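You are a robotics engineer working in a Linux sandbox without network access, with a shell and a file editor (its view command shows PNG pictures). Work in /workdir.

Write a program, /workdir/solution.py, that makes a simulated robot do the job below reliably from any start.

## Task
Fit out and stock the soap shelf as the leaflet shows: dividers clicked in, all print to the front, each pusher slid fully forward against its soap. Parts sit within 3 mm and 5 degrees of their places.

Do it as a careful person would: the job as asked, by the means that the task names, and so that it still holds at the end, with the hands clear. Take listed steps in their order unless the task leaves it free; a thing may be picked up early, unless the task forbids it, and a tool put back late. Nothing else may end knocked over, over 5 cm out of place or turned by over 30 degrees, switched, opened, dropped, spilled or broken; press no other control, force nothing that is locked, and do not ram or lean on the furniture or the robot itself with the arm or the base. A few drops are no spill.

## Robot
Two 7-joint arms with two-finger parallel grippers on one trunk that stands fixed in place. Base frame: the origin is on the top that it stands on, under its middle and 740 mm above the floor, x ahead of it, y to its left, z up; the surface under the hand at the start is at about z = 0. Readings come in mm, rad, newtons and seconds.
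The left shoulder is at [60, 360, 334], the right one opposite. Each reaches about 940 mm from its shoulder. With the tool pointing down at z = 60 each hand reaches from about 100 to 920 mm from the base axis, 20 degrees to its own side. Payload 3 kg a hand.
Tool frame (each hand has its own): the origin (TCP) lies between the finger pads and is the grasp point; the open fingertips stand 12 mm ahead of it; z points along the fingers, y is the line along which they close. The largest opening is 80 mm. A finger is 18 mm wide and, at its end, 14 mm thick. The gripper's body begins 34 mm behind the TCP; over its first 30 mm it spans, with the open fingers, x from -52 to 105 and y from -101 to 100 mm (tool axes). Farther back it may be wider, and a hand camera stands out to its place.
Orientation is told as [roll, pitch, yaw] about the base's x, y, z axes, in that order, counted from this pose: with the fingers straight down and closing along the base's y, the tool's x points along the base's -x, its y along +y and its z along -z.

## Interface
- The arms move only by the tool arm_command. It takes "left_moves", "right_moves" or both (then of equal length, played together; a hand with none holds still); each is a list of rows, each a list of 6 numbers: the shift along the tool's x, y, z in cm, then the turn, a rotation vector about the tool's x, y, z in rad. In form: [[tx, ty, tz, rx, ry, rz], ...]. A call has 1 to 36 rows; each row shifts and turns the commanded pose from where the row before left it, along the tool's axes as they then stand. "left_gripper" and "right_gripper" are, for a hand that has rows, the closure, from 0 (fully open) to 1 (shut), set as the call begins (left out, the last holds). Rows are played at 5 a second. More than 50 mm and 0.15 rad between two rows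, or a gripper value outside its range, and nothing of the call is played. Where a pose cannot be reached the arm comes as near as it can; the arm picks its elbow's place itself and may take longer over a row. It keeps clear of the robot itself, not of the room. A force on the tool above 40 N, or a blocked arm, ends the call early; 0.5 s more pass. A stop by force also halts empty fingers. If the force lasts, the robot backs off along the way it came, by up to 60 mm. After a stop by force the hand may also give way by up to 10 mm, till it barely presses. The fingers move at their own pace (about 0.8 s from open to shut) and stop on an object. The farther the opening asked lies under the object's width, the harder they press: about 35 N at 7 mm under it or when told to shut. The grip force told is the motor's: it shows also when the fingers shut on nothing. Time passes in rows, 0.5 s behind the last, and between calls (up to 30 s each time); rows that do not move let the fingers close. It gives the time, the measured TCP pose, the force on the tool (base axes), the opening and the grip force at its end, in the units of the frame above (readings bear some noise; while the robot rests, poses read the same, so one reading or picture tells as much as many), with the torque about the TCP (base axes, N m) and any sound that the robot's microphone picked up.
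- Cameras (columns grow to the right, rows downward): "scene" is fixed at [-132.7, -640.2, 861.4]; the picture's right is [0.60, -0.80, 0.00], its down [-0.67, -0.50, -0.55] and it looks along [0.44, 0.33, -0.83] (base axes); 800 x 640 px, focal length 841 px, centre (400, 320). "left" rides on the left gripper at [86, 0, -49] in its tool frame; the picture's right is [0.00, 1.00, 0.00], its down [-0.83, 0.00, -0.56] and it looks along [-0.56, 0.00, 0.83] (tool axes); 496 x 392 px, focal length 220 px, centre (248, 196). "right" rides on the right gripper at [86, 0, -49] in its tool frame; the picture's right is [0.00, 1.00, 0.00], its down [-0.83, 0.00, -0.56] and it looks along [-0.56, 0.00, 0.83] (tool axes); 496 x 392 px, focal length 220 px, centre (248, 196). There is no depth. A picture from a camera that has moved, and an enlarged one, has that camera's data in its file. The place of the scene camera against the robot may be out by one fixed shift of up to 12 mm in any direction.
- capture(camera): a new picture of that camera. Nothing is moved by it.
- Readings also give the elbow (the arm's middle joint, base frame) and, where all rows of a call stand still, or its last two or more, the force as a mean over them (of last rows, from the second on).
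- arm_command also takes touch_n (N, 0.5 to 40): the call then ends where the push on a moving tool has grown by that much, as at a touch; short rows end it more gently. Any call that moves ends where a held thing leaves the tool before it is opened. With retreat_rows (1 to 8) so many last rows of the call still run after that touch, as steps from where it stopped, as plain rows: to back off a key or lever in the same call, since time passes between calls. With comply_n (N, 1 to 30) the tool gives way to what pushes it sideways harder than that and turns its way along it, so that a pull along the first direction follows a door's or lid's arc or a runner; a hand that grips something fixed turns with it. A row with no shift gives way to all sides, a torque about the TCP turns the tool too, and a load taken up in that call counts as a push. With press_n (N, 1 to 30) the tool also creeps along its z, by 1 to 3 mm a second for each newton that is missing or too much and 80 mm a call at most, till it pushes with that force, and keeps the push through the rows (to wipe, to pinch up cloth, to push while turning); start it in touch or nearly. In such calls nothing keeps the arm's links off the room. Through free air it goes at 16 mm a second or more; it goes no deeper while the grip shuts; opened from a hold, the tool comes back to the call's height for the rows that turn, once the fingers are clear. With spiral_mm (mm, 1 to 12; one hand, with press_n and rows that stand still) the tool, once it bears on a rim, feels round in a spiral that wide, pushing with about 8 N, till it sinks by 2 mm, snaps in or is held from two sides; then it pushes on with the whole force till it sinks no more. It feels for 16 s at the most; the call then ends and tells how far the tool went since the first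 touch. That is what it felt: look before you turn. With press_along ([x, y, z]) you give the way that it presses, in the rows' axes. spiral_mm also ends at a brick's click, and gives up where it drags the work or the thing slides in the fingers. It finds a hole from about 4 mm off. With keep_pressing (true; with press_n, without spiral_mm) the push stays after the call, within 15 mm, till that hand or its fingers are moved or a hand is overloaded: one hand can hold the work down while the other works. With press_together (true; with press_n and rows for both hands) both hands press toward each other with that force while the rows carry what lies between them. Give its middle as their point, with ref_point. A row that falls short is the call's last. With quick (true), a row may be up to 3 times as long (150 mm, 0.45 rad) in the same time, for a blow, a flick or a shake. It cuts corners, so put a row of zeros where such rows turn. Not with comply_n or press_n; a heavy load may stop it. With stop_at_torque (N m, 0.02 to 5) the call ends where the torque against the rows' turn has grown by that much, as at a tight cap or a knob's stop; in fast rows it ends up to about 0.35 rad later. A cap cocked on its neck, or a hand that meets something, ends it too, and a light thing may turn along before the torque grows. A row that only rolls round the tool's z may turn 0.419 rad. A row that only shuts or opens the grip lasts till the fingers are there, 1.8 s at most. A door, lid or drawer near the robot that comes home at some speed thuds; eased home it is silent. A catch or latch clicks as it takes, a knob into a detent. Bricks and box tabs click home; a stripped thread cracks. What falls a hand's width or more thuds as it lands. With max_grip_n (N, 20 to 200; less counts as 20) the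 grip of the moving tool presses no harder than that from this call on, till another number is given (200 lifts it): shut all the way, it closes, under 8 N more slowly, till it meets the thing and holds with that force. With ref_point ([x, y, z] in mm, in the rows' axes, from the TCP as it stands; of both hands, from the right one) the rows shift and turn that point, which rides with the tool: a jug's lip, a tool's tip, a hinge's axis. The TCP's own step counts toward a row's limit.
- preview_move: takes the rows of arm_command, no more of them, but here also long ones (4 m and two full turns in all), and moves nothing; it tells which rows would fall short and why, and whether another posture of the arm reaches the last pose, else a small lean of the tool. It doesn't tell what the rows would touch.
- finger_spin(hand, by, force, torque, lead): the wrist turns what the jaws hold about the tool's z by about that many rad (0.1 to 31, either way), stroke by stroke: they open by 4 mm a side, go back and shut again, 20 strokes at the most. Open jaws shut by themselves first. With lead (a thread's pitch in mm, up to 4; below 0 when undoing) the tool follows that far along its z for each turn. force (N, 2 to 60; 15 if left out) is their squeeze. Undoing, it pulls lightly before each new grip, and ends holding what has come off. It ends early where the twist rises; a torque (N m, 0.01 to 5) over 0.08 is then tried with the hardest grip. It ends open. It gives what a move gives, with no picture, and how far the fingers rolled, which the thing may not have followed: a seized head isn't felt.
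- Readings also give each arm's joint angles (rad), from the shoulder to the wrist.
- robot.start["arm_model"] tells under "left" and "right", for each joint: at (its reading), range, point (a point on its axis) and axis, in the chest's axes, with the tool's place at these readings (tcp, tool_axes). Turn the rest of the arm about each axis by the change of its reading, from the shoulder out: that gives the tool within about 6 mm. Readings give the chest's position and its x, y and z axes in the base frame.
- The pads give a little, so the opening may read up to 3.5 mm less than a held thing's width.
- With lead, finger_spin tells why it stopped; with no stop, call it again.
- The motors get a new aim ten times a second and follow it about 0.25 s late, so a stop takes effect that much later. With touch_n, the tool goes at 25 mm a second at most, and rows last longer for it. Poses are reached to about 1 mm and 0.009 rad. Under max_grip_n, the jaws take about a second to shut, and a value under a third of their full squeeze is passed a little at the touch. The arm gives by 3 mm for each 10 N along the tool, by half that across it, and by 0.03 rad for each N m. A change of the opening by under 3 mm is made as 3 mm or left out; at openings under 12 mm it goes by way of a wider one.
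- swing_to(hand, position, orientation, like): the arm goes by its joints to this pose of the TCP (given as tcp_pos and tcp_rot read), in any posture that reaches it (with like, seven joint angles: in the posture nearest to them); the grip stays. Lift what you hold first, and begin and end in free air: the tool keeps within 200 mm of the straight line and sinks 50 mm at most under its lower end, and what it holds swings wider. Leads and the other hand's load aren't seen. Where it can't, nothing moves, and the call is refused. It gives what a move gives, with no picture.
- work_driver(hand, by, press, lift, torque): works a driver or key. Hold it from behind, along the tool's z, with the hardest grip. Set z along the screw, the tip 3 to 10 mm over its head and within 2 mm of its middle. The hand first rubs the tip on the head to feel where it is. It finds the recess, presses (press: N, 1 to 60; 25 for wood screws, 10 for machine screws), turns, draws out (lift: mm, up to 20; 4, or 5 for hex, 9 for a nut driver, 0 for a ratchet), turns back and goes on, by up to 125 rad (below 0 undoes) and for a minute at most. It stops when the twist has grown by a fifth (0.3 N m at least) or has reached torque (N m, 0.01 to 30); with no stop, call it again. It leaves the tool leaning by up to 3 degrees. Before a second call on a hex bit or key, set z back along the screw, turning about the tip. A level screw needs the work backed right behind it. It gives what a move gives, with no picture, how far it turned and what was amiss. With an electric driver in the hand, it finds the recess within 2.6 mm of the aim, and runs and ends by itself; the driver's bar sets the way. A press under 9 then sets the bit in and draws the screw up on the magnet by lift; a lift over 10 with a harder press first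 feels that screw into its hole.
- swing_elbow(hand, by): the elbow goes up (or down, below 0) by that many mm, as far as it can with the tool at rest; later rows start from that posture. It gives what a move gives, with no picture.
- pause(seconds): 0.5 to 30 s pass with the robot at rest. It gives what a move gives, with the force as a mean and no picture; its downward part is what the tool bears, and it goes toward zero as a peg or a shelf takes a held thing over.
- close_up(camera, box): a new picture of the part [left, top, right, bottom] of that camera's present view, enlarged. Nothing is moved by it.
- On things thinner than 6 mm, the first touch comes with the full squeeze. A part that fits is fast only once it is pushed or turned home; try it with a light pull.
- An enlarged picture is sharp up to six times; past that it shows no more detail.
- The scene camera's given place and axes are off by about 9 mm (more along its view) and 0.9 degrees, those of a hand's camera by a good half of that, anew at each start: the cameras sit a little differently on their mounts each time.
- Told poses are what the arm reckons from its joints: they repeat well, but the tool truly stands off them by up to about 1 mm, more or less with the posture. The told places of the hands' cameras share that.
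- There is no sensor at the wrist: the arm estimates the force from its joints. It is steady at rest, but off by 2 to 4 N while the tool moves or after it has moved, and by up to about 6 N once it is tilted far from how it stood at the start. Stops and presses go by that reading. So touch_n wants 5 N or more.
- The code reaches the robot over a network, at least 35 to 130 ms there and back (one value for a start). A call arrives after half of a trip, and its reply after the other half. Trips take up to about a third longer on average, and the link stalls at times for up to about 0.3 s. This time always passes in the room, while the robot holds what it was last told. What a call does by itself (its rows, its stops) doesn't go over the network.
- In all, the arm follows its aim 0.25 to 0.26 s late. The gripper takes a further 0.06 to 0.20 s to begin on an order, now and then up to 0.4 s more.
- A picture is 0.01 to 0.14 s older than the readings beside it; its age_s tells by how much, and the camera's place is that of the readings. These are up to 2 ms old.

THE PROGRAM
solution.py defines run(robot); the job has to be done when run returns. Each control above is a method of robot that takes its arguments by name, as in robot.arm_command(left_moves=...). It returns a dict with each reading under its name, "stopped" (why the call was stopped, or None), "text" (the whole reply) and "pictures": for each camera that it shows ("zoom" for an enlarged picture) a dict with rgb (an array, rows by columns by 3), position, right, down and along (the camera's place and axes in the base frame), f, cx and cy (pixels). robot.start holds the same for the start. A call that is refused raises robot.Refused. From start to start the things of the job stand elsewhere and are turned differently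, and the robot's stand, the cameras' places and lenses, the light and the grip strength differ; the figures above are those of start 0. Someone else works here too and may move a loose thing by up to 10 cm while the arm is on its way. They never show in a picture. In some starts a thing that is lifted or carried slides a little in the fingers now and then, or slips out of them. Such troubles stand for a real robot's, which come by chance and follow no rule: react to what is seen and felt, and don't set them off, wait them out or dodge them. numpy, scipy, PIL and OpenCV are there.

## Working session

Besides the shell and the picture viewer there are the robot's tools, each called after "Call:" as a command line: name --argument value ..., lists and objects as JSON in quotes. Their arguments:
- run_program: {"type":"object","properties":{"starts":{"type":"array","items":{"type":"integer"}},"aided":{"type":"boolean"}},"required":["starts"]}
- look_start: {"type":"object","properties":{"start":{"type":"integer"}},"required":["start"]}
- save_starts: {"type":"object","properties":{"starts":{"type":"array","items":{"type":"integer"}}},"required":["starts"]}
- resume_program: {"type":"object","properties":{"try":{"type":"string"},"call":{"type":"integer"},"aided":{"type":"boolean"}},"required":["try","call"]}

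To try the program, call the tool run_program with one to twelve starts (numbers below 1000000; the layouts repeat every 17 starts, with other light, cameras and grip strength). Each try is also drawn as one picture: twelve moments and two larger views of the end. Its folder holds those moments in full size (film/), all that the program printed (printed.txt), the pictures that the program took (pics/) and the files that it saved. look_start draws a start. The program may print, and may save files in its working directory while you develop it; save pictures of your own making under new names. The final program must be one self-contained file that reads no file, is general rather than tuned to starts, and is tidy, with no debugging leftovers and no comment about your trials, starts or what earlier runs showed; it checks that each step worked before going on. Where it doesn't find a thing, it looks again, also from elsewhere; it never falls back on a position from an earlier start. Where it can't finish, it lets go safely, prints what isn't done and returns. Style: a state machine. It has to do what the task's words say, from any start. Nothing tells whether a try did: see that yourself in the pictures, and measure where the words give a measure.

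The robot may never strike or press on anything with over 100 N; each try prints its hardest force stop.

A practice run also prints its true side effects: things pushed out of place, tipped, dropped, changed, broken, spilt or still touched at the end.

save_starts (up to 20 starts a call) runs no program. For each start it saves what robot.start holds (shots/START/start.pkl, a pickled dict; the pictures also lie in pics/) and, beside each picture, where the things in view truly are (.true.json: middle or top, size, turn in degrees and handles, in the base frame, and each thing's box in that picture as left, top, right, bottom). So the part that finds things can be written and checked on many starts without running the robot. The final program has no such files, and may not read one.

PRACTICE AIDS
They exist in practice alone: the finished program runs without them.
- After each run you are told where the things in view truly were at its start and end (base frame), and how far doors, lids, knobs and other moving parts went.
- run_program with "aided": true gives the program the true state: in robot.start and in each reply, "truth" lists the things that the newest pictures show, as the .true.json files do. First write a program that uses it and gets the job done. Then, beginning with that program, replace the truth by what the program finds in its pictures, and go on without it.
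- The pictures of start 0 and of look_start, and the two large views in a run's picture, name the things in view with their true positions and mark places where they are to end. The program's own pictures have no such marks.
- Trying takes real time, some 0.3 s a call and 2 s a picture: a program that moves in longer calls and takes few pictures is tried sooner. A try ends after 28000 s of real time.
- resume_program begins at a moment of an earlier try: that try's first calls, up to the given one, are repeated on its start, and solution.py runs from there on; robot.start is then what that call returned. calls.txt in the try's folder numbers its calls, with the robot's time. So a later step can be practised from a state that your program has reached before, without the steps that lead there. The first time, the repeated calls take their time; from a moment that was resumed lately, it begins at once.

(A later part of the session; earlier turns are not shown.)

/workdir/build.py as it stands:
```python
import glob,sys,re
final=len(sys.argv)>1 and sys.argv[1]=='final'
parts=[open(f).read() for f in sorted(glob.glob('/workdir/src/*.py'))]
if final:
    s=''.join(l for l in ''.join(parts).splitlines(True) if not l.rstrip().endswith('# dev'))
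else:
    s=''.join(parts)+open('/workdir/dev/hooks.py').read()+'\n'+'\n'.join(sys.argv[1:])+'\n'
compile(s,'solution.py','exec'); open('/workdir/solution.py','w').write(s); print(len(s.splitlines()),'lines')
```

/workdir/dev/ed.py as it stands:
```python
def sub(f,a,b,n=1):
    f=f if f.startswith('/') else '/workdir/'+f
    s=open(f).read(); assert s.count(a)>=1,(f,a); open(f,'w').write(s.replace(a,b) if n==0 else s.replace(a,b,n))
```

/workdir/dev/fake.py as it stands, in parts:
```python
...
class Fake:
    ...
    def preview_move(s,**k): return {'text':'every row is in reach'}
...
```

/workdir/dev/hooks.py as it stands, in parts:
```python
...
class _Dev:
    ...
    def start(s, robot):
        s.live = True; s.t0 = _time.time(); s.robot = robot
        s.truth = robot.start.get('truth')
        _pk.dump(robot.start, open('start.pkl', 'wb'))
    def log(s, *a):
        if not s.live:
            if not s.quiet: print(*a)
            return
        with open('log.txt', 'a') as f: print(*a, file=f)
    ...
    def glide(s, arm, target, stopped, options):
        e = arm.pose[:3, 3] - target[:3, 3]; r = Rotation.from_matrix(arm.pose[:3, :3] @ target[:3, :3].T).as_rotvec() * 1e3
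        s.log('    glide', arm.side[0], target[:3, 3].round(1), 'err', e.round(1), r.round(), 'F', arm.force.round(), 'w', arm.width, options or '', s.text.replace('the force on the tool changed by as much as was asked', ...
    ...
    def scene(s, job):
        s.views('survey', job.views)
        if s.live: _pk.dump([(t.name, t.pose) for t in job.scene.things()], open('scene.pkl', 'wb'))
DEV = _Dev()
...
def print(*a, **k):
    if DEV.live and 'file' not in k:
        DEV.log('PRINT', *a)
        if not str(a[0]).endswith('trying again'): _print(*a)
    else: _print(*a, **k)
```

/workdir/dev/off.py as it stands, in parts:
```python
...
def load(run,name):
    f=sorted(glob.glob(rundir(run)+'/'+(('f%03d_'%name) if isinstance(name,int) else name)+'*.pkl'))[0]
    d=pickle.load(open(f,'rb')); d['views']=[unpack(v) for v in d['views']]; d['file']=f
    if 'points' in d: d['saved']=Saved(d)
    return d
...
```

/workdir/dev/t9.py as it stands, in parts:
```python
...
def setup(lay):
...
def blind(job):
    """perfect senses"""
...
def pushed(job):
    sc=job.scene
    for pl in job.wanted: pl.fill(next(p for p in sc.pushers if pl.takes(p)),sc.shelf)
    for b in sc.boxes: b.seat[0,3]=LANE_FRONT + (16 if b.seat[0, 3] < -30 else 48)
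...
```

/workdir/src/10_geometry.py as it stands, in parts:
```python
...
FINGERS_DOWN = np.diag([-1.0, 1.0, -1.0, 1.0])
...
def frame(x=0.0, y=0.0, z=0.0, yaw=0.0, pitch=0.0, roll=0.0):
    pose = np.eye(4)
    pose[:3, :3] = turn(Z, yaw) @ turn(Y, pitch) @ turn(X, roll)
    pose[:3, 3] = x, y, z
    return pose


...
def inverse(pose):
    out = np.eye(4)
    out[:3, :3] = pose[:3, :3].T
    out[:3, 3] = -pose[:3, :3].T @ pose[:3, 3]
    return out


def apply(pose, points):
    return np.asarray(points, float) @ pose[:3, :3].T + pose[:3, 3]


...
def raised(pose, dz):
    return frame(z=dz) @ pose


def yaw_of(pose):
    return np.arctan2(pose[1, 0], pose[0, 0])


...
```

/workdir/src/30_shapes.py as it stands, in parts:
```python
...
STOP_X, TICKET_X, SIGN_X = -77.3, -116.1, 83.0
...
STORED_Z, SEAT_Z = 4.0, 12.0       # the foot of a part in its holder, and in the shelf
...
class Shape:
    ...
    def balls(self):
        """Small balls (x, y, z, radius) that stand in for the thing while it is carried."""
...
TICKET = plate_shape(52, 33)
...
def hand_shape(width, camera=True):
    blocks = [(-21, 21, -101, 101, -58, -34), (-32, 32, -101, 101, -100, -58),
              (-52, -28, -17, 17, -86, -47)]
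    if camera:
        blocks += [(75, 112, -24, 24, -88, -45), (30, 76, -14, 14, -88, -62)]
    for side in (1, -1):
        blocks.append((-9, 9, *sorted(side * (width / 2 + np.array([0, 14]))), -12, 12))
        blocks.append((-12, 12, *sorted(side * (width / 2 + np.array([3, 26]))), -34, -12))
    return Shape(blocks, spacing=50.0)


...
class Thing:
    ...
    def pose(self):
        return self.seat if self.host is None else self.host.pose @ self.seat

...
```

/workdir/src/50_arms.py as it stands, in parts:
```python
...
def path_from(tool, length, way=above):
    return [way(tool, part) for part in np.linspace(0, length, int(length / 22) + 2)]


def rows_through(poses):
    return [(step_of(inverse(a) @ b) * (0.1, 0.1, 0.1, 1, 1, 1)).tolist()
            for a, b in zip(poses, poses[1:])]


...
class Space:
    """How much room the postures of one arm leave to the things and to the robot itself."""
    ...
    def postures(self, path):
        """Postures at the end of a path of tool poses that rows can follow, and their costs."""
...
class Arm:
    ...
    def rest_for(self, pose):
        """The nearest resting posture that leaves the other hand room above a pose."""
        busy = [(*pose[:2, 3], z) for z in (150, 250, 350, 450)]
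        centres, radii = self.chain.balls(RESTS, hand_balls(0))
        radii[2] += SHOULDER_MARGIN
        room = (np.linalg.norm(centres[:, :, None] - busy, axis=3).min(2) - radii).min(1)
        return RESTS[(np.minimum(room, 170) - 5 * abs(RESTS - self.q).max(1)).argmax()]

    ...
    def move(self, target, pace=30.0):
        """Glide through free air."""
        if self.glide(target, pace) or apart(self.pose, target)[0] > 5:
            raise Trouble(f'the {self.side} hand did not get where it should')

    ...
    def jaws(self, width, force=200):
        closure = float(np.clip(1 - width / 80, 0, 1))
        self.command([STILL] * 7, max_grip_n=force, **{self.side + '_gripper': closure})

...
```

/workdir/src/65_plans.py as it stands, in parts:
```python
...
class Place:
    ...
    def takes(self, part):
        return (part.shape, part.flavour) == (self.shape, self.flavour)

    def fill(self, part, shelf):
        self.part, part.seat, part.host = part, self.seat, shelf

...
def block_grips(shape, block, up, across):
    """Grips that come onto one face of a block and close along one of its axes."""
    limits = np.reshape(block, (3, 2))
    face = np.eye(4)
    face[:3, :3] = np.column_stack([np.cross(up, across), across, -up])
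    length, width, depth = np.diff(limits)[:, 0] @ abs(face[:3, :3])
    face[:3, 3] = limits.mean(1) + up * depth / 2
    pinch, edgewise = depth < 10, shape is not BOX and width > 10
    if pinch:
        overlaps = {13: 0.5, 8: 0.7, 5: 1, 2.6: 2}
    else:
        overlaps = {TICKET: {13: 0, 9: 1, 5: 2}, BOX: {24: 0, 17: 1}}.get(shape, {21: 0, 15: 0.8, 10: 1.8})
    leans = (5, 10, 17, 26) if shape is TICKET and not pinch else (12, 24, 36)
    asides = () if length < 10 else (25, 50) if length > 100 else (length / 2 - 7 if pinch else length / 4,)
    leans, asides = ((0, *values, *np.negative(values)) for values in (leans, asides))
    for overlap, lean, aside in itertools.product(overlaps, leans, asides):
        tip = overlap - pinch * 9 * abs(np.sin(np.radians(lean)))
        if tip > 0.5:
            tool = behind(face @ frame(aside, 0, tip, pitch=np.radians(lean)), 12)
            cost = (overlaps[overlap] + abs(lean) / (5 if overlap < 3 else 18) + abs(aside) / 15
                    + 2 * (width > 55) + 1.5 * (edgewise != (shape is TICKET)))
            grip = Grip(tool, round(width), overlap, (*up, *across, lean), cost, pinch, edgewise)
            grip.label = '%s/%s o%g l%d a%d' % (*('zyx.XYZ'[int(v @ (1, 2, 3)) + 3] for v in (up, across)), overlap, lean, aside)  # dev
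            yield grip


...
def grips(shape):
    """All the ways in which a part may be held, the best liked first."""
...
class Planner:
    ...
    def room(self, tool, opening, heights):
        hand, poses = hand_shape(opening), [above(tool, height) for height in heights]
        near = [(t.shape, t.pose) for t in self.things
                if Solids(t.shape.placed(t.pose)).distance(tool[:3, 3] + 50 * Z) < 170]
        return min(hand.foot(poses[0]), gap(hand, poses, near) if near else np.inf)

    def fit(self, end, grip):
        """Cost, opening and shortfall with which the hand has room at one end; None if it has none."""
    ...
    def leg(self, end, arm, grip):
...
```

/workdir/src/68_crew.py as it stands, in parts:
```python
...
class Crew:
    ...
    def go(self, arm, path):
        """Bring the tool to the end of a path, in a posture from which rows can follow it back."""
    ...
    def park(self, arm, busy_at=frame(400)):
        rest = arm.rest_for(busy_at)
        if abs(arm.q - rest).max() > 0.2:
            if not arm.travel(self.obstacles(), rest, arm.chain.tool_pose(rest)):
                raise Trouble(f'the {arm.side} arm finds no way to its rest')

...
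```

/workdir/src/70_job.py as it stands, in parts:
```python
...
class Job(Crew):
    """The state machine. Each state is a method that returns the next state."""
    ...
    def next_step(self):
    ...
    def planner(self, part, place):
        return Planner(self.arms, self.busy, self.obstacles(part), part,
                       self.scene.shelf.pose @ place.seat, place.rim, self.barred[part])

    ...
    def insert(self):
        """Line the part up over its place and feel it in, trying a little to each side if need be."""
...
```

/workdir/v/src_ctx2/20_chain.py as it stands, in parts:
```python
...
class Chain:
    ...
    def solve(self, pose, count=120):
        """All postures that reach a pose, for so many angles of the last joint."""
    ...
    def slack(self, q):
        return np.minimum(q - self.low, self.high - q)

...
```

```bash
cd /workdir; grep -v refused runs/024_start1/log.txt | grep -B75 -m1 "TROUBLE the lemon ticket did" | grep -v "glide.*{} *$" | cut -c1-190 | head -60; python3 - <<'EOF'
import json
L=json.load(open('/workdir/v/layouts.json'))
print(type(L), list(L)[:3] if isinstance(L,dict) else len(L))
l=L['4'] if isinstance(L,dict) else L[4]
print(str(l)[:900])
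EOF
```

```text
   TRUE lemon ticket d [-1.4  0.2 -0.9] tilt 1 believed 0.3 
   fit 152 held lemon ticket sup 0.80 n 226 d [-0.4  -0.03  0.48] [ 0.5  9.1 -0.9]
   fit 153 wide lemon ticket sup 0.95 n 226 d [ 0.04 -0.04  0.34] [ 1.3 19.  -1.1]
    glide r [235.6 -49.6  67.8] err [ 0.1 -0.4  0.3] [1. 6. 0.] F [ 1. -2. -0.] w 51.0  
    glide r [235.6 -49.6  65.8] err [-0.2  0.6  0.1] [ 3. -3.  0.] F [ 0. -2. -0.] w 51.0  
    glide r [235.6 -49.6  64.3] err [ 0.  -0.  -0.1] [-6. -5.  0.] F [ 1. -2.  1.] w 51.0  
    glide r [235.6 -49.6  57.8] err [0.9 0.1 2.5] [ 0. -2.  2.] F [ 2. -2.  3.] w 51.0 {'touch_n': 7} stopped in row 5 (right hand): TOUCH
   touched lemon ticket (0, 0) [ 1.21 -0.18  8.5 ] 11.0
    glide r [236.5 -49.5  53.3] err [0.2 0.1 5.9] [  1. -20.  -2.] F [ 0. -2.  1.] w 51.0 {'touch_n': 13, 'comply_n': 1} stopped in row 6 (right hand): TOUCH
   complied [ 2.21 -0.04  7.39]
    glide r [236.7 -49.4  67.2] err [ 0.1 -0.1  0.1] [0. 0. 0.] F [ 1. -4. -1.] w 51.0  
    glide r [235.6 -48.   67.8] err [0.2 0.2 0.6] [ 1. -1.  0.] F [ 1. -1.  1.] w 51.0  
    glide r [235.6 -48.   65.8] err [-0.8  0.3 -0.6] [ 1. -1.  0.] F [ 1. -3.  0.] w 51.0  
    glide r [235.6 -48.   64.3] err [ 0.5 -0.8  0. ] [ 1. -1.  0.] F [ 3. -2.  1.] w 51.0  
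    glide r [236.1 -48.8  57.8] err [1.  0.1 2.4] [ -2. -11.  -2.] F [ 1. -2.  1.] w 51.0 {'touch_n': 7} stopped in row 6 (right hand): TOUCH
   touched lemon ticket (0, 1.6) [2.01 0.82 8.39] 11.0
    glide r [237.1 -48.7  53.2] err [0.2 0.1 6.3] [ -0. -16.  -1.] F [ 0. -2.  0.] w 51.0 {'touch_n': 13, 'comply_n': 1} stopped in row 6 (right hand): TOUCH
   complied [2.84 0.92 7.69]
    glide r [237.3 -48.6  67.5] err [-0.1 -0.3  0.2] [ 0.  2. -0.] F [ 2. -3.  0.] w 51.0  
    glide r [235.5 -51.2  67.8] err [-0.1  0.2 -0.4] [-1.  4. -2.] F [ 0. -1.  1.] w 51.0  
    glide r [235.6 -51.2  65.8] err [-0.5  0.1  0.4] [ 1. -5. -2.] F [ 0. -1.  2.] w 51.0  
    glide r [235.6 -51.2  64.3] err [ 0.9  0.3 -0.2] [-1.  4.  7.] F [ 1. -1.  0.] w 51.0  
    glide r [236.5 -50.9  57.8] err [0.5 0.3 3.3] [0. 0. 0.] F [ 1. -2.  0.] w 51.0 {'touch_n': 7} stopped in row 5 (right hand): TOUCH
   touched lemon ticket (0, -1.6) [ 1.28 -1.09  9.31] 11.0
    glide r [237.  -50.6  54.1] err [0.9 0.3 6. ] [  0. -18.  -5.] F [-0. -1.  3.] w 51.0 {'touch_n': 13, 'comply_n': 1} stopped in row 6 (right hand): TOUCH
   complied [ 2.89 -0.78  8.29]
    glide r [237.9 -50.3  68.1] err [-0.1 -0.2  0. ] [1. 0. 1.] F [ 1. -3. -1.] w 51.0  
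    glide r [237.2 -49.6  67.8] err [ 0.1  0.2 -0.1] [-1. -5.  2.] F [ 1. -3. -2.] w 51.0  
    glide r [237.2 -49.6  65.8] err [ 0.2 -0.1 -0.3] [-3.  4.  4.] F [ 2. -1. -1.] w 51.0  
    glide r [237.2 -49.6  64.3] err [ 0.2 -0.   0.1] [ 6.  6. -5.] F [ 2. -2.  0.] w 51.0  
    glide r [237.4 -49.6  57.8] err [ 0.5 -0.2  2.5] [ -2. -16.  -4.] F [ 0. -1.  2.] w 51.0 {'touch_n': 7} stopped in row 5 (right hand): TOUCH
   touched lemon ticket (1.6, 0) [ 2.73 -0.07  8.49] 11.0
    glide r [237.9 -49.8  53.3] err [0.  0.1 6.3] [ -2. -16.  -1.] F [ 1. -2.  0.] w 51.0 {'touch_n': 13, 'comply_n': 1} stopped in row 6 (right hand): TOUCH
   complied [ 3.36 -0.06  7.79]
    glide r [237.9 -49.7  67.6] err [ 0.   0.1 -0.2] [ 0.  2. -0.] F [1. 1. 1.] w 51.0  
    glide r [234.  -49.6  67.8] err [-0.2  0.4  0.6] [-1. -1.  0.] F [ 3. -3. -1.] w 51.0  
    glide r [234.  -49.6  65.8] err [-0.3 -0.7 -0.1] [-1. -1.  0.] F [ 3. -2.  1.] w 51.0  
    glide r [234.  -49.6  64.3] err [0.7 0.4 0.2] [-1. -1.  0.] F [ 1. -2.  0.] w 51.0  
    glide r [234.7 -49.2  57.8] err [-0.6  0.1  4.8] [0. 0. 0.] F [ 0. -2.  1.] w 51.0 {'touch_n': 7} stopped in row 3 (right hand): TOUCH
   touched lemon ticket (-1.6, 0) [-1.42  0.42 10.8 ] 11.0
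    glide r [234.1 -49.1  55.6] err [0.4 0.2 6.9] [0. 0. 0.] F [ 1. -4.  3.] w 51.0 {'touch_n': 13, 'comply_n': 1} stopped in row 6 (right hand): TOUCH
   complied [-1.02  0.62 10.7 ]
    glide r [234.5 -48.9  70.5] err [ 0.3 -0.1 -0.6] [0. 0. 0.] F [ 2. -4.  1.] w 51.0  
    glide r [235.6 -46.2  67.8] err [-0.2  0.1 -0.2] [-1. -1.  0.] F [ 1. -2.  1.] w 51.0  
    glide r [235.6 -46.2  65.8] err [-0.4 -0.2  0.8] [-1. -1.  0.] F [ 2. -2.  1.] w 51.0  
    glide r [235.6 -46.2  64.3] err [-0.1 -0.3  0.2] [-1. -1.  0.] F [ 3. -4. -0.] w 51.0  
    glide r [235.5 -46.5  57.8] err [-0.1  0.5  4.9] [0. 0. 0.] F [ 1. -2.  0.] w 51.0 {'touch_n': 7} stopped in row 3 (right hand): TOUCH
   touched lemon ticket (0, 3.4) [-0.13  3.52 10.9 ] 11.0
    glide r [235.4 -46.   55.7] err [0.5 0.  6.8] [0. 0. 0.] F [-2. -2.  4.] w 51.0 {'touch_n': 13, 'comply_n': 1} stopped in row 6 (right hand): TOUCH
   complied [ 0.37  3.52 10.7 ]
    glide r [235.9 -46.   70.5] err [ 0.1 -0.3 -0.1] [0. 0. 0.] F [ 2. -2.  1.] w 51.0  
    glide r [235.5 -53.   67.8] err [ 0.5  0.8 -0.7] [-1. -1.  0.] F [1. 1. 2.] w 51.0  
    glide r [235.5 -53.   65.8] err [-0.6 -0.2  0.5] [-1. -1.  0.] F [2. 1. 2.] w 51.0  
    glide r [235.5 -53.   64.3] err [ 0.5 -0.2 -0.2] [-1. -1.  0.] F [ 1. -1.  0.] w 51.0  
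    glide r [236.  -53.2  57.8] err [-0.2  0.1  4.4] [0. 0. 0.] F [ 1. -3.  3.] w 51.0 {'touch_n': 7} stopped in row 3 (right hand): TOUCH
   touched lemon ticket (0, -3.4) [ 0.29 -3.58 10.41] 11.0
    glide r [235.8 -53.1  55.2] err [0.5 0.1 6.8] [0. 0. 0.] F [-1. -3.  6.] w 51.0 {'touch_n': 13, 'comply_n': 1} stopped in row 6 (right hand): TOUCH
   complied [ 0.79 -3.48 10.21]
    glide r [236.3 -53.   70. ] err [ 0.1 -0.2  0.1] [0. 0. 0.] F [ 2. -0.  0.] w 51.0  
    glide r [239.  -49.6  67.8] err [-0.4  0.4  0.1] [-1. -1.  0.] F [ 0. -2.  0.] w 51.0  
<class 'dict'> ['0', '1', '2']
{'shelf': [301.95103454589844, -195.44650268554688], 'things': [{'name': 'front stop', 'centre': [273.0, -568.0, 27.0], 'size': [44.0, 3.0, 46.0], 'yaw': -94.0, 'tilt': 0, 'foot_top_z': [4.0, 50.0]}, {'name': 'rose soap ticket', 'centre': [193.0, -563.0, 21.0], 'size': [52.0, 3.0, 33.0], 'yaw': -94.0, 'tilt': 0, 'foot_top_z': [4.0, 37.0]}, {'name': 'rose soap box', 'centre': [94.0, -22.0, 44.0], 'size': [58.0, 32.0, 88.0], 'yaw': -69.0, 'tilt': 0, 'foot_top_z': [0.0, 88.0]}, {'name': 'rose soap box', 'centre': [448.0, -151.0, 44.0], 'size': [58.0, 32.0, 88.0], 'yaw': 131.0, 'tilt': 0, 'foot_top_z': [0.0, 88.0]}, {'name': 'front stop', 'centre': [313.0, -571.0, 27.0], 'size': [44.0, 3.0, 46.0], 'yaw': -94.0, 'tilt': 0, 'foot_top_z': [4.0, 50.0]}, {'name': 'lemon soap ticket', 'centre': [233.0, -566.0, 21.0], 'size': [52.0, 3.0, 33.0], 'yaw': -94.0, 'tilt': 0, 'foot_top_z': [4.0, 37.0]}, {
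```

```bash
cd /workdir; for s in 1 2 9 13; do echo start $s; grep -E "plan.*ticket|onward|(touched|seated|complied).*ticket|TROUBLE.*(ticket|go in)|placed.*ticket" runs/024_start$s/log.txt | cut -c1-150 | awk '/touched/{n++; if(n>2&&n<10)next} {print}' | head -24; done; cat dev/t27.py
```

```text
start 1
  plan rose ticket [ 289. -451.] rose ticket cost 3.6 [('right', 'Z/Y o13 l-10 a0', 0, 121), ('right', 'Z/Y o13 l-10 a0', 0, 113)]
   touched rose ticket (0, 0) [ 0.47 -0.    0.83] 11.0
   fit 122 placed rose ticket sup 0.73 n 170 d [-1.08 -0.22  0.28] [ 3.2 16.9  0.7]
  plan ocean ticket [ 249. -457.] ocean ticket cost 12.5 [('right', 'Z/y o9 l10 a0', 0, 32), ('right', 'Z/y o9 l10 a0', 0, 113)]
  onward [('left', 'z/Y o13 l0 a0', 0, 0), ('right', 'Z/Y o13 l-10 a0', 0, 113)]
  onward [('right', 'Z/Y o13 l-10 a0', 0, 113)]
   touched ocean ticket (0, 0) [ 0.6  -0.33  1.53] 11.0
   fit 144 placed ocean ticket sup 0.73 n 170 d [0.18 0.15 0.01] [ 3.5 25.9  0.1]
  plan lemon ticket [ 327. -445.] lemon ticket cost 8.2 [('right', 'Z/Y o5 l0 a0', 0, 121), ('right', 'Z/Y o5 l0 a0', 6, 113)]
   touched lemon ticket (3.4, 0) [4.25 0.63 8.9 ] 11.0
   touched lemon ticket (-3.4, 0) [-3.56 -0.3  10.41] 11.0
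TROUBLE the lemon ticket did not go in
   touched lemon ticket (0, 0) [0.22 0.41 7.41] 11.0
   fit 162 placed lemon ticket sup 0.73 n 171 d [-1.02  0.79  0.32] [-2.4 16.3 -0.5]
start 2
  plan rose ticket [ 264. -541.] rose ticket cost 6.7 [('right', 'Z/y o9 l10 a0', 0, 121), ('right', 'Z/y o9 l10 a0', 0, 113)]
  onward [('left', 'z/Y o13 l0 a0', 0, 0), ('right', 'Z/Y o13 l-10 a0', 0, 113)]
  onward [('right', 'Z/Y o13 l-10 a0', 0, 113)]
   touched rose ticket (0, 0) [0.49 0.42 1.26] 11.0
   fit 141 placed rose ticket sup 0.73 n 171 d [0.51 0.82 1.47] [ 4.3 40.8 -6.4]
  plan ocean ticket [ 224. -546.] ocean ticket cost 7.6 [('right', 'Z/Y o13 l-10 a0', 0, 62), ('right', 'Z/Y o13 l-10 a0', 0, 113)]
   touched ocean ticket (0, 0) [1.11 0.38 2.65] 11.0
   fit 149 placed ocean ticket sup 0.73 n 171 d [-0.67  0.73  0.4 ] [ 4.9 29.1  1.1]
  plan lemon ticket [ 306. -538.] lemon ticket cost 9.5 [('right', 'Z/Y o5 l0 a0', 0, 121), ('right', 'Z/Y o5 l0 a0', 6, 113)]
   touched lemon ticket (3.4, 0) [3.43 0.55 9.43] 11.0
   touched lemon ticket (-3.4, 0) [-3.09  0.99  8.93] 11.0
TROUBLE the lemon ticket did not go in
  onward [('left', 'z/Y o13 l0 a0', 0, 0), ('right', 'Z/Y o5 l0 a0', 6, 113)]
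  onward [('right', 'Z/Y o5 l0 a0', 6, 113)]
   touched lemon ticket (0, 0) [0.13 0.14 8.72] 11.0
   fit 170 placed lemon ticket sup 0.60 n 172 d [-3.29  0.51 -1.95] [-3.7 11.1 -2.5]
start 9
  onward [('left', 'Y/X o24 l0 a0', 0, 0), ('right', 'Z/x o17 l0 a0', 0, 109)]
  onward [('right', 'Z/x o17 l0 a0', 0, 109)]
  plan rose ticket [ 202. -255.] rose ticket cost 7.3 [('right', 'Z/y o9 l5 a0', 0, 121), ('right', 'Z/y o9 l5 a0', 6, 113)]
start 13
  onward [('left', 'Y/X o24 l0 a0', 0, 0), ('right', 'Z/x o17 l0 a0', 0, 109)]
  onward [('right', 'Z/x o17 l0 a0', 0, 109)]
  plan ocean ticket [ 245. -362.] ocean ticket cost 4.1 [('left', 'Z/y o5 l5 a0', 0, 121), ('left', 'Z/y o5 l5 a0', 2, 113)]
from t9 import *
lay=int(sys.argv[1]); fl=sys.argv[2]
job=setup(lay); blind(job); sc=job.scene
for step in job.steps[:4]:
    for pl in step: pl.fill(next(p for p in sc.parts if pl.takes(p) and p.host is not sc.shelf),sc.shelf)
job.next_step(); pushed(job); job.next_step()
pl=next(p for p in itertools.chain(*job.steps) if p.name==fl+' ticket'); part=next(p for p in sc.parts if pl.takes(p))
P=job.planner(part,pl); L,R=job.arms
for g in grips(TICKET):
    if g.label in('Z/Y o9 l-10 a0','Z/y o9 l10 a0','Z/Y o5 l0 a0','Z/y o5 l5 a0'):
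        tool=P.poses['give']@g.tool; print(g.label)
        for q1,q2,q3 in ((-2.5,-.3,0),(-2.5,0,0),(-2.5,.3,0),(-2.2,0,0),(-2.2,.3,0),(-1.9,.3,0),(-2.8,.2,0),(.65,-.5,-1.8),(.65,-.9,-1.8),(.9,-.7,-2),(.4,-.7,-1.8)):
            rest=np.array([q1,q2,q3,2.2,0,1.2,0])
            sp=Space(L,P.things,L.balls(g.wide,TICKET,inverse(g.tool)),rest); q=L.chain.solve(tool); r=sp.room(q,hand=False); k=r.argmax()
            c,rad=L.chain.balls(q[k:k+1],sp.on_tool); d=cdist(c[0],sp.other_centres)-sp.other_radii-rad[:,None]
            print('   ',(q1,q2,q3),'%.0f'%r[k],np.unravel_index(d.argmin(),d.shape),'%.0f'%d.min(),q[k],[len(sp.postures(path_from(tool,h))[1]) for h in(31,61,113)],R.chain.tool_pose(rest)[:3,3].round())
```

```bash
cd /workdir; cat dev/ed.py; cat dev/t9.py; python3 - <<'EOF'
import json
L=json.load(open('/workdir/v/layouts.json'))
for k in ('4','6'):
    print([(t['name'],t['centre'],t['yaw']) for t in L[k]['things'] if 'ticket' in t['name'] or 'shelf' in t['name'] or 'pusher' in t['name']], L[k]['shelf'])
EOF
```

```text
def sub(f,a,b,n=1):
    f=f if f.startswith('/') else '/workdir/'+f
    s=open(f).read(); assert s.count(a)>=1,(f,a); open(f,'w').write(s.replace(a,b) if n==0 else s.replace(a,b,n))
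from fake import *
DEV.quiet=True
def setup(lay):
    job=Job(Fake(lay)); sc=job.scene; T=LAY[str(lay)]['things']
    P=lambda t: frame(*t['centre'][:2],0,np.radians(t['yaw']+90))
    c=np.array([(350,-150),(350,-50),(350,-150),(350,-150),(300,-200),(350,150),(300,-200),(350,-150),(350,-50),(350,150),(350,50),(350,-50),(350,-150),(350,50),(350,50),(350,0),(350,150)][lay])
    sc.shelf.seat=frame(*c)
    L=[(562,-123,1.7),(544,-42,.7),(500,-202,5),(526,-276,0),(502,-177,-2.6),(506,39,0),(465,-329,-1.5),(515,-306,1.7),(548,-47,-1),(506,92,-3),(558,61,-1.5),(528,-116,0),(517,-227,-10),(492,-97,-3),(545,-41,-.6),(507,-89,-5),(544,58,2.3)][lay]
    sc.leaflet.seat=frame(L[0],L[1],0,np.radians(L[2]))@LEAFLET_SEAT
    sc.stand.seat=P([t for t in T if 'sign' in t['name']][0])
    d=max([t for t in T if t['name']=='divider'],key=lambda t:t['centre'][1]); sc.rack.seat=P(d)@frame(y=-54)
    sc.holder.seat=P([t for t in T if t['name']=='ocean soap ticket'][0])@frame(100)
    for f in FLAVOURS:
        for b,t in zip([b for b in sc.boxes if b.flavour==f],[t for t in T if t['name']==f+' soap box']): b.seat=P(t)
    for p,f in zip([p for p in sc.parts if p.shape is TICKET],('ocean','rose','lemon')): p.flavour=f; p.name=f+' ticket'
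    for a in job.arms: a.glide(raised(a.pose,400-a.pose[2,3]))
    for arm in sorted(job.arms, key=lambda a: -a.outward * a.pose[1, 3]): job.park(arm)
    job.unseen=[]; job.outlooks=None
    return job
def blind(job):
    """perfect senses"""
    sc=job.scene
    for a in job.arms:
        a.look=lambda *x,**k: None
    sc.sight=lambda h,*a: type('F',(),{'pose':h.pose}); sc.sight_part=lambda *a: True; sc.pose_of=lambda p,*a: p.pose
    sc.sight_load=lambda *a,**k: None; sc.pose_in_air=lambda p,g,*a: g
    def close_on(arm,grip,pose,old=job.close_on):
        arm.robot.stop_at=grip.width; r=old(arm,grip,pose); arm.robot.stop_at=0; return r
    job.close_on=close_on
def one(job,out):
    """one part, from choose to release"""
    sc=job.scene; st=job.choose; trail=[]; t0=time.time()
    try:
        for n in range(40):
            if st==job.insert: break
            nx=st()
            if nx==job.grasp or nx==job.hand_over or nx==job.insert: trail.append('%s %s %.1f%s%s'%(job.leg.arm.side[0],job.leg.grip.label,job.leg.cost,' s%d'%job.leg.short if job.leg.short else '',' low%d'%job.leg.lift if 0<job.leg.lift<100 else ''))
            elif (st,nx) in ((job.approach,job.choose),(job.carry,job.hold),(job.hand_over,job.hold)) and not (st==job.hand_over and job.busy is job.leg.arm): trail.append('NOWAY '+st.__name__)
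            st=nx
        arm=job.busy; arm.load=None; job.place.fill(job.part,sc.shelf); job.part.last_seen=[]; arm.jaws(job.leg.opening)
        if len(trail)>2 or job.leg.grip.cost+job.leg.cost>6 or 'low' in str(trail) or time.time()-t0>15: out.append('%s: %s %.0fs'%(job.part.name,trail,time.time()-t0))
        return True
    except (Trouble,Stuck) as e:
        pl=job.wanted[0]; p=next(p for p in sc.parts if pl.takes(p) and p.host is not sc.shelf); out.append('FAIL %s %s %s %.0fs'%(e,trail,None if p.seat is None else p.pose[:2,3],time.time()-t0)); pl.fill(p,sc.shelf)
        for a in job.arms: a.load=None
        if os.environ.get('TB'): import traceback; traceback.print_exc(); pickle.dump([a.q for a in job.arms],open('/tmp/q.pkl','wb')); print([a.q for a in job.arms],[a.pose[:3,3] for a in job.arms]); sys.exit()
        for b in sc.lost(): b.seat=b.last_seen[-1]; b.last_seen=[]
        job.back_off()
        return False
def pushed(job):
    sc=job.scene
    for pl in job.wanted: pl.fill(next(p for p in sc.pushers if pl.takes(p)),sc.shelf)
    for b in sc.boxes: b.seat[0,3]=LANE_FRONT + (16 if b.seat[0, 3] < -30 else 48)
if __name__=='__main__':
  for lay in map(int,sys.argv[1:]):
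    job=setup(lay); blind(job); t0=time.time(); out=[]
    while True:
        st=job.next_step()
        if st==job.inspect: break
        if st==job.push: pushed(job); continue
        one(job,out)
    print(lay,'%.0fs hops %d'%(time.time()-t0,job.arms[0].robot.hops),'\n    '.join(['']+out),flush=True)
[('rose soap ticket', [193.0, -563.0, 21.0], -94.0), ('lemon soap ticket', [233.0, -566.0, 21.0], -94.0), ('ocean soap ticket', [153.0, -560.0, 21.0], -94.0)] [301.95103454589844, -195.44650268554688]
[('rose soap ticket', [180.0, -604.0, 21.0], -77.0), ('lemon soap ticket', [219.0, -595.0, 21.0], -77.0), ('ocean soap ticket', [141.0, -613.0, 21.0], -77.0)] [306.03797912597656, -204.00741577148438]
```

```bash
cd /workdir
python3 - <<'EOF'
import sys; sys.path.insert(0,'dev')
from ed import sub
sub('src/30_shapes.py','(-52, -28, -17, 17, -86, -47)]','(-52, -28, -17, 17, -86, -43)]')
sub('src/65_plans.py','{TICKET: {13: 0, 9: 1, 5: 2}','{TICKET: {13: 0, 9: 1, 5: 2, 4: 2.5}')
EOF
cat > dev/x7.py <<'EOF'
def run(robot):
    DEV.start(robot); job = Job(robot); L, R = job.arms
    for arm in job.arms: arm.glide(raised(arm.pose, 400 - arm.pose[2, 3]))
    job.park(L); job.park(R)
    goal = frame(300, -200) @ frame(TICKET_X, -66, SEAT_Z)
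    for arm in (R,):
        for g in grips(TICKET):
            if g.label.startswith(('Z/Y o9', 'Z/y o9')) and g.label.endswith('a0'):
                out = []
                for h in (0, 40, 110):
                    T = raised(goal @ g.tool, h)
                    t = robot.preview_move(**{arm.side + '_moves': rows_through([arm.pose, T])})['text']
                    out.append('OK' if 'every row' in t else 'OTHER' if 'another posture' in t else t.split('; ')[-1][:70])
                q = arm.chain.solve(goal @ g.tool)
                sp = Space(arm, job.scene.fixtures, arm.balls(g.wide))
                DEV.log(arm.side, g.label, out, len(q), sp.room(q, hand=False).max(initial=-99).round(), arm.chain.slack(q).min(1).max(initial=0).round(2))
    raise SystemError('probe only')
EOF
python3 build.py "$(cat dev/x7.py)"
```

```text
2477 lines
```

Call:
run_program --starts '[4]'

```text
start 4: the program crashed; ended at 16 s after 41 calls; force stops 0; side effects: none; picture: runs/026_start4/film.png
truly, at the start (base frame, mm): front stop middle [273.0, -568.0, 27.0], turned -94.0 degrees; rose soap ticket middle [193.0, -563.0, 21.0], turned -94.0 degrees; rose soap box middle [94.0, -22.0, 44.0], turned -69.0 degrees; rose soap box middle [448.0, -151.0, 44.0], turned 131.0 degrees; front stop middle [313.0, -571.0, 27.0], turned -94.0 degrees; lemon soap ticket middle [233.0, -566.0, 21.0], turned -94.0 degrees; lemon soap box middle [282.0, 248.0, 44.0], turned 13.0 degrees; front stop middle [353.0, -574.0, 27.0], turned -94.0 degrees; ocean soap ticket middle [153.0, -560.0, 21.0], turned -94.0 degrees; ocean soap box middle [410.0, 244.0, 44.0], turned 101.0 degrees; offer sign middle [423.0, 81.0, 82.0], turned -97.0 degrees; divider middle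 [343.0, -366.0, 30.0], turned -99.0 degrees; divider middle [338.0, -401.0, 30.0], turned -99.0 degrees; divider middle [332.0, -437.0, 30.0], turned -99.0 degrees; divider middle [327.0, -472.0, 30.0], turned -99.0 degrees; leaflet middle [600.0, -186.0, 133.0], turned -93.0 degrees
truly, at the end (base frame, mm): front stop middle [273.0, -568.0, 27.0], turned -94.0 degrees; rose soap ticket middle [193.0, -563.0, 21.0], turned -94.0 degrees; rose soap box middle [94.0, -22.0, 44.0], turned -69.0 degrees; rose soap box middle [448.0, -151.0, 44.0], turned 131.0 degrees; front stop middle [313.0, -571.0, 27.0], turned -94.0 degrees; lemon soap ticket middle [233.0, -566.0, 21.0], turned -94.0 degrees; lemon soap box middle [174.0, 104.0, 44.0], turned -87.0 degrees; lemon soap box middle [282.0, 248.0, 44.0], turned 13.0 degrees; front stop middle [353.0, -574.0, 27.0], turned -94.0 degrees; ocean soap ticket middle [153.0, -560.0, 21.0], turned -94.0 degrees; ocean soap box middle [410.0, 244.0, 44.0], turned 101.0 degrees; offer sign middle [423.0, 81.0, 82.0], turned -97.0 degrees; divider middle [343.0, -366.0, 30.0], turned -99.0 degrees; divider middle [338.0, -401.0, 30.0], turned -99.0 degrees; divider middle [332.0, -437.0, 30.0], turned -99.0 degrees; divider middle [327.0, -472.0, 30.0], turned -99.0 degrees
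truly, parts that move: right pusher slides from 0 (shut) to 118 (open) mm: -0 at the start, -0 to -0 on the way, -0 at the end
Traceback (most recent call last):
  File "solution.py", line 2476, in run
    DEV.log(arm.side, g.label, out, len(q), sp.room(q, hand=False).max(initial=-99).round(), arm.chain.slack(q).min(1).max(initial=0).round(2))
                                            ~~~~~~~^^^^^^^^^^^^^^^
  File "solution.py", line 1082, in room
    other = other.reshape(len(q), len(radii), -1)
ValueError: cannot reshape array of size 0 into shape (0,30,newaxis)
```

```bash
cd /workdir; sed -i 's/sp.room(q, hand=False).max(initial=-99).round()/sp.room(q, hand=False).max().round() if len(q) else None/' dev/x7.py; python3 build.py "$(cat dev/x7.py)"
```

```text
2477 lines
```

Call:
run_program --starts '[4]' --aided true

```text
start 4: the program crashed; ended at 18 s after 59 calls; force stops 0; side effects: none; picture: runs/027_start4/film.png
truly, at the start (base frame, mm): front stop middle [273.0, -568.0, 27.0], turned -94.0 degrees; rose soap ticket middle [193.0, -563.0, 21.0], turned -94.0 degrees; rose soap box middle [94.0, -22.0, 44.0], turned -69.0 degrees; rose soap box middle [448.0, -151.0, 44.0], turned 131.0 degrees; front stop middle [313.0, -571.0, 27.0], turned -94.0 degrees; lemon soap ticket middle [233.0, -566.0, 21.0], turned -94.0 degrees; lemon soap box middle [282.0, 248.0, 44.0], turned 13.0 degrees; front stop middle [353.0, -574.0, 27.0], turned -94.0 degrees; ocean soap ticket middle [153.0, -560.0, 21.0], turned -94.0 degrees; ocean soap box middle [410.0, 244.0, 44.0], turned 101.0 degrees; offer sign middle [423.0, 81.0, 82.0], turned -97.0 degrees; divider middle [343.0, -366.0, 30.0], turned -99.0 degrees; divider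 middle [338.0, -401.0, 30.0], turned -99.0 degrees; divider middle [332.0, -437.0, 30.0], turned -99.0 degrees; divider middle [327.0, -472.0, 30.0], turned -99.0 degrees; leaflet middle [600.0, -186.0, 133.0], turned -93.0 degrees
truly, at the end (base frame, mm): front stop middle [273.0, -568.0, 27.0], turned -94.0 degrees; rose soap ticket middle [193.0, -563.0, 21.0], turned -94.0 degrees; rose soap box middle [94.0, -22.0, 44.0], turned -69.0 degrees; rose soap box middle [448.0, -151.0, 44.0], turned 131.0 degrees; front stop middle [313.0, -571.0, 27.0], turned -94.0 degrees; lemon soap ticket middle [233.0, -566.0, 21.0], turned -94.0 degrees; lemon soap box middle [174.0, 104.0, 44.0], turned -87.0 degrees; lemon soap box middle [282.0, 248.0, 44.0], turned 13.0 degrees; front stop middle [353.0, -574.0, 27.0], turned -94.0 degrees; ocean soap ticket middle [153.0, -560.0, 21.0], turned -94.0 degrees; ocean soap box middle [410.0, 244.0, 44.0], turned 101.0 degrees; offer sign middle [423.0, 81.0, 82.0], turned -97.0 degrees; divider middle [343.0, -366.0, 30.0], turned -99.0 degrees; divider middle [338.0, -401.0, 30.0], turned -99.0 degrees; divider middle [332.0, -437.0, 30.0], turned -99.0 degrees; divider middle [327.0, -472.0, 30.0], turned -99.0 degrees
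truly, parts that move: right pusher slides from 0 (shut) to 118 (open) mm: -0 at the start, -0 to -0 on the way, -0 at the end
Traceback (most recent call last):
  File "solution.py", line 2477, in run
    raise SystemError('probe only')
SystemError: probe only
```

```bash
cd /workdir; grep -v glide runs/027_start4/log.txt | cut -c1-260
```

```text
right Z/Y o9 l0 a0 ['it does with the tool turned by [-0.524, 0.0, 0.0] rad about the base ', 'it does with the tool turned by [-0.192, 0.192, 0.0] rad about the bas', 'OTHER'] 34 31.0 0.1
right Z/y o9 l0 a0 ['OTHER', 'it does with the tool turned by [-0.262, 0.0, 0.0] rad about the base ', 'OTHER'] 37 31.0 0.11
right Z/Y o9 l5 a0 ['it does with the tool turned by [0.0, 0.524, 0.0] rad about the base a', 'it does with the tool turned by [-0.192, 0.192, 0.017] rad about the b', 'OTHER'] 39 43.0 0.15
right Z/Y o9 l-5 a0 ['no clear posture reaches the last pose from here)', 'it does with the tool turned by [0.0, 0.262, 0.0] rad about the base a', 'OTHER'] 43 16.0 0.06
right Z/y o9 l5 a0 ['it does with the tool turned by [-0.192, 0.192, -0.017] rad about the ', 'it does with the tool turned by [-0.192, 0.192, -0.017] rad about the ', 'OTHER'] 45 16.0 0.06
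right Z/y o9 l-5 a0 ['OTHER', 'OTHER', 'OTHER'] 60 42.0 0.15
right Z/Y o9 l10 a0 ['it does with the tool turned by [-0.175, 0.192, 0.035] rad about the b', 'OTHER', 'it does with the tool turned by [0.262, 0.0, -0.052] rad about the bas'] 63 54.0 0.2
right Z/Y o9 l-10 a0 ['it does with the tool turned by [-0.367, 0.367, -0.07] rad about the b', 'it does with the tool turned by [-0.524, 0.0, -0.087] rad about the ba', 'it does with the tool turned by [-0.262, 0.0, -0.052] rad about the ba'] 24 3.0 0.02
right Z/y o9 l10 a0 ['it does with the tool turned by [-0.175, 0.192, -0.035] rad about the ', 'it does with the tool turned by [-0.175, 0.192, -0.035] rad about the ', 'it does with the tool turned by [-0.175, -0.192, -0.035] rad about the'] 24 3.0 0.02
right Z/y o9 l-10 a0 ['OTHER', 'OTHER', 'it does with the tool turned by [0.262, 0.0, -0.052] rad about the bas'] 83 54.0 0.2
right Z/Y o9 l17 a0 ['it does with the tool turned by [-0.244, 0.0, 0.07] rad about the base', 'OTHER', 'it does with the tool turned by [-0.175, 0.192, 0.052] rad about the b'] 51 71.0 0.22
right Z/Y o9 l-17 a0 ['it does with the tool turned by [-0.349, 0.367, -0.105] rad about the ', 'it does with the tool turned by [-0.349, 0.367, -0.105] rad about the ', 'it does with the tool turned by [-0.244, 0.0, -0.07] rad about the bas'] 0 None 0.0
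right Z/y o9 l17 a0 ['it does with the tool turned by [-0.349, 0.367, -0.105] rad about the ', 'it does with the tool turned by [-0.349, 0.367, -0.105] rad about the ', 'it does with the tool turned by [-0.244, 0.0, -0.07] rad about the bas'] 0 None 0.0
right Z/y o9 l-17 a0 ['OTHER', 'OTHER', 'it does with the tool turned by [0.175, -0.192, -0.052] rad about the '] 69 71.0 0.22
right Z/Y o9 l26 a0 ['it does with the tool turned by [-0.227, 0.0, 0.122] rad about the bas', 'it does with the tool turned by [-0.227, 0.0, 0.122] rad about the bas', 'it does with the tool turned by [-0.227, 0.0, 0.122] rad about the bas'] 35 92.0 0.08
right Z/Y o9 l-26 a0 ['no clear posture reaches the last pose from here)', 'no clear posture reaches the last pose from here)', 'it does with the tool turned by [-0.175, 0.192, -0.087] rad about the '] 0 None 0.0
right Z/y o9 l26 a0 ['it does with the tool turned by [0.0, 0.524, 0.0] rad about the base a', 'no clear posture reaches the last pose from here)', 'it does with the tool turned by [-0.175, 0.192, -0.087] rad about the '] 0 None 0.0
right Z/y o9 l-26 a0 ['OTHER', 'it does with the tool turned by [0.227, 0.0, -0.122] rad about the bas', 'it does with the tool turned by [-0.227, 0.0, 0.122] rad about the bas'] 36 92.0 0.08
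```

```bash
cd /workdir/dev; cat > t32.py <<'EOF'
from t9 import *
lay=int(sys.argv[1]); fl='ocean'
job=setup(lay); blind(job); sc=job.scene
for step in job.steps[:4]:
    for pl in step: pl.fill(next(p for p in sc.parts if pl.takes(p) and p.host is not sc.shelf),sc.shelf)
job.next_step(); pushed(job); job.next_step()
pl=next(p for p in itertools.chain(*job.steps) if p.name==fl+' ticket'); part=next(p for p in sc.parts if pl.takes(p))
P=job.planner(part,pl); L,R=job.arms
for g in grips(TICKET):
    if g.label.startswith(('Z/Y','Z/y')) and g.label.endswith('a0') and P.fit('give',g) and abs(g.kind[-1])<11:
        tool=P.poses['give']@g.tool; print(g.label,P.fit('give',g)[2],[None if P.leg('give',a,g) is None else round(P.leg('give',a,g).cost,1) for a in (L,R)],end=' ')
        sp=Space(R,P.things,R.balls(g.wide,TICKET,inverse(g.tool)),L.rest_for(tool)); o=[]
        for h in (0,20,40,60,90,120):
            q=R.chain.solve(raised(tool,h)); 
            if len(q): 
                r=sp.room(q,hand=False); s=R.chain.slack(q).min(1); k=np.argmax(np.minimum(r/100,s)); o.append('%d/%.2f'%(r[k],s[k]))
            else: o.append('-')
        print(o, q[k] if len(q) else '', [len(sp.postures(path_from(tool,h))[1]) for h in(31,61,113)])
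EOF
python3 t32.py 4
```

```text
Z/Y o13 l-10 a0 3 [None, None] ['3/0.03', '-41/0.01', '-', '-', '-', '6/0.01'] [ 0.19 -0.54  0.45  3.03 -2.86 -0.48 -2.78] [0, 0, 0]
Z/y o13 l10 a0 4 [None, None] ['3/0.02', '-41/0.01', '-', '-', '-', '9/0.00'] [ 0.98 -0.45  0.03  3.03  2.85 -0.48  1.26] [0, 0, 0]
Z/y o9 l5 a0 6 [None, None] ['15/0.06', '-20/0.00', '19/0.04', '19/0.03', '13/0.03', '8/0.04'] [ 1.15 -0.43 -0.23  2.99  2.81 -0.54  1.21] [0, 0, 0]
Z/Y o9 l-10 a0 0 [None, None] ['3/0.02', '-41/0.00', '-', '-', '-', '7/0.01'] [ 1.   -0.46  0.01  3.03  2.84 -0.5  -1.87] [0, 0, 0]
Z/y o9 l10 a0 0 [None, None] ['3/0.02', '-41/0.00', '-', '-', '-', '6/0.01'] [ 0.19 -0.56  0.45  3.03 -2.85 -0.5   0.35] [0, 0, 0]
Z/Y o5 l-5 a0 6 [None, None] ['6/0.06', '-23/0.00', '19/0.03', '20/0.03', '18/0.03', '8/0.02'] [ 1.11 -0.44 -0.21  2.99  2.83 -0.55 -1.96] [0, 0, 0]
Z/y o5 l5 a0 2 [None, None] ['15/0.06', '-24/0.01', '19/0.03', '20/0.03', '14/0.03', '19/0.02'] [ 0.11 -0.5   0.44  2.99 -2.83 -0.55  0.25] [0, 0, 0]
Z/y o4 l0 a0 7 [np.float64(5.6), None] ['30/0.10', '14/0.09', '-7/0.01', '9/0.07', '18/0.07', '-']  [0, 0, 0]
Z/Y o5 l-10 a0 0 [None, None] ['-6/0.00', '-39/0.00', '-', '-', '-', '5/0.01'] [ 1.02 -0.48 -0.01  3.03  2.84 -0.52 -1.87] [0, 0, 0]
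Z/y o5 l10 a0 0 [None, None] ['-7/0.00', '-39/0.00', '-', '-', '-', '8/0.01'] [ 0.19 -0.58  0.45  3.03 -2.85 -0.52  0.35] [0, 0, 0]
Z/Y o4 l-5 a0 5 [None, None] ['16/0.06', '-15/0.00', '19/0.03', '20/0.03', '18/0.03', '20/0.02'] [ 0.12 -0.5   0.43  2.99 -2.84 -0.56 -2.88] [0, 0, 0]
Z/y o4 l5 a0 1 [None, None] ['15/0.06', '-16/0.00', '19/0.03', '20/0.03', '14/0.03', '19/0.02'] [ 0.11 -0.5   0.43  2.99 -2.83 -0.56  0.25] [0, 0, 0]
Z/Y o4 l-10 a0 0 [None, None] ['-12/0.00', '-38/0.00', '-', '-', '-', '5/0.01'] [ 1.02 -0.48 -0.01  3.03  2.83 -0.52 -1.87] [0, 0, 0]
Z/y o4 l10 a0 0 [None, None] ['-12/0.00', '-38/0.00', '-', '-', '-', '8/0.01'] [ 0.19 -0.58  0.45  3.03 -2.85 -0.52  0.35] [0, 0, 0]
```

```bash
cd /workdir; cat > dev/x8.py <<'EOF'
def probe(job):
    L, R = job.arms; box = min(job.scene.boxes, key=lambda b: np.linalg.norm(b.pose[:2, 3] - (282, 248)))
    L.jaws(50); top = apply(box.pose, (0, 0, 88)); yaw = yaw_of(box.pose) % np.pi
    for name, x, y in (('cam', 104, 0), ('cam-in', 75, 0), ('cam-in2', 62, 0), ('cam-out', 124, 0), ('dark', -48, 0), ('dark-out', -63, 0), ('dark-out2', -70, 0), ('body', 0, 85), ('body-x', -34, 85)):
        T = frame(*top, yaw=yaw - np.pi * (yaw > 1.57)) @ FINGERS_DOWN @ frame(-x, -y, 0)
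        if not job.go(L, path_from(raised(T, 20), 40)): DEV.log(name, 'no way'); continue
        L.move(raised(T, -25)); s = L.glide(raised(T, -70), 1.5, touch_n=5)
        DEV.log('PROBE', name, x, y, 'touch' if s else 'none', (top[2] - L.pose[2, 3]).round(1), L.force)
        L.move(raised(T, 60))
    raise SystemError('probe only')
DEV.opts = dict(script=probe)
EOF
python3 build.py "$(cat dev/x8.py)"
```

```text
2471 lines
```

Call:
run_program --starts '[4]' --aided true

```text
start 4: the program crashed; ended at 155 s after 106 calls; force stops 0; side effects: none; picture: runs/028_start4/film.png
truly, at the start (base frame, mm): front stop middle [273.0, -568.0, 27.0], turned -94.0 degrees; rose soap ticket middle [193.0, -563.0, 21.0], turned -94.0 degrees; rose soap box middle [94.0, -22.0, 44.0], turned -69.0 degrees; rose soap box middle [448.0, -151.0, 44.0], turned 131.0 degrees; front stop middle [313.0, -571.0, 27.0], turned -94.0 degrees; lemon soap ticket middle [233.0, -566.0, 21.0], turned -94.0 degrees; lemon soap box middle [282.0, 248.0, 44.0], turned 13.0 degrees; front stop middle [353.0, -574.0, 27.0], turned -94.0 degrees; ocean soap ticket middle [153.0, -560.0, 21.0], turned -94.0 degrees; ocean soap box middle [410.0, 244.0, 44.0], turned 101.0 degrees; offer sign middle [423.0, 81.0, 82.0], turned -97.0 degrees; divider middle [343.0, -366.0, 30.0], turned -99.0 degrees; divider middle [338.0, -401.0, 30.0], turned -99.0 degrees; divider middle [332.0, -437.0, 30.0], turned -99.0 degrees; divider middle [327.0, -472.0, 30.0], turned -99.0 degrees; leaflet middle [600.0, -186.0, 133.0], turned -93.0 degrees
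truly, at the end (base frame, mm): front stop middle [273.0, -568.0, 27.0], turned -94.0 degrees; rose soap ticket middle [193.0, -563.0, 21.0], turned -94.0 degrees; rose soap box middle [94.0, -22.0, 44.0], turned -69.0 degrees; rose soap box middle [448.0, -151.0, 44.0], turned 131.0 degrees; front stop middle [313.0, -571.0, 27.0], turned -94.0 degrees; lemon soap ticket middle [233.0, -566.0, 21.0], turned -94.0 degrees; lemon soap box middle [174.0, 104.0, 44.0], turned -87.0 degrees; lemon soap box middle [282.0, 248.0, 44.0], turned 13.0 degrees; front stop middle [353.0, -574.0, 27.0], turned -94.0 degrees; ocean soap ticket middle [153.0, -560.0, 21.0], turned -94.0 degrees; ocean soap box middle [197.0, 178.0, 44.0], turned -162.0 degrees; ocean soap box middle [410.0, 244.0, 44.0], turned 101.0 degrees; offer sign middle [423.0, 81.0, 82.0], turned -97.0 degrees; divider middle [343.0, -366.0, 30.0], turned -99.0 degrees; divider middle [338.0, -401.0, 30.0], turned -99.0 degrees; divider middle [332.0, -437.0, 30.0], turned -99.0 degrees
truly, parts that move: right pusher slides from 0 (shut) to 118 (open) mm: -0 at the start, -0 to -0 on the way, -0 at the end
Traceback (most recent call last):
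  File "solution.py", line 2452, in run
    return DEV.opts['script'](job)
           ~~~~~~~~~~~~~~~~~~^^^^^
  File "solution.py", line 2467, in probe
    L.move(raised(T, -25)); s = L.glide(raised(T, -70), 1.5, touch_n=5)
    ~~~~~~^^^^^^^^^^^^^^^^
  File "solution.py", line 1227, in move
    raise Trouble(f'the {self.side} hand did not get where it should')
<run_path>.Trouble: the left hand did not get where it should
```

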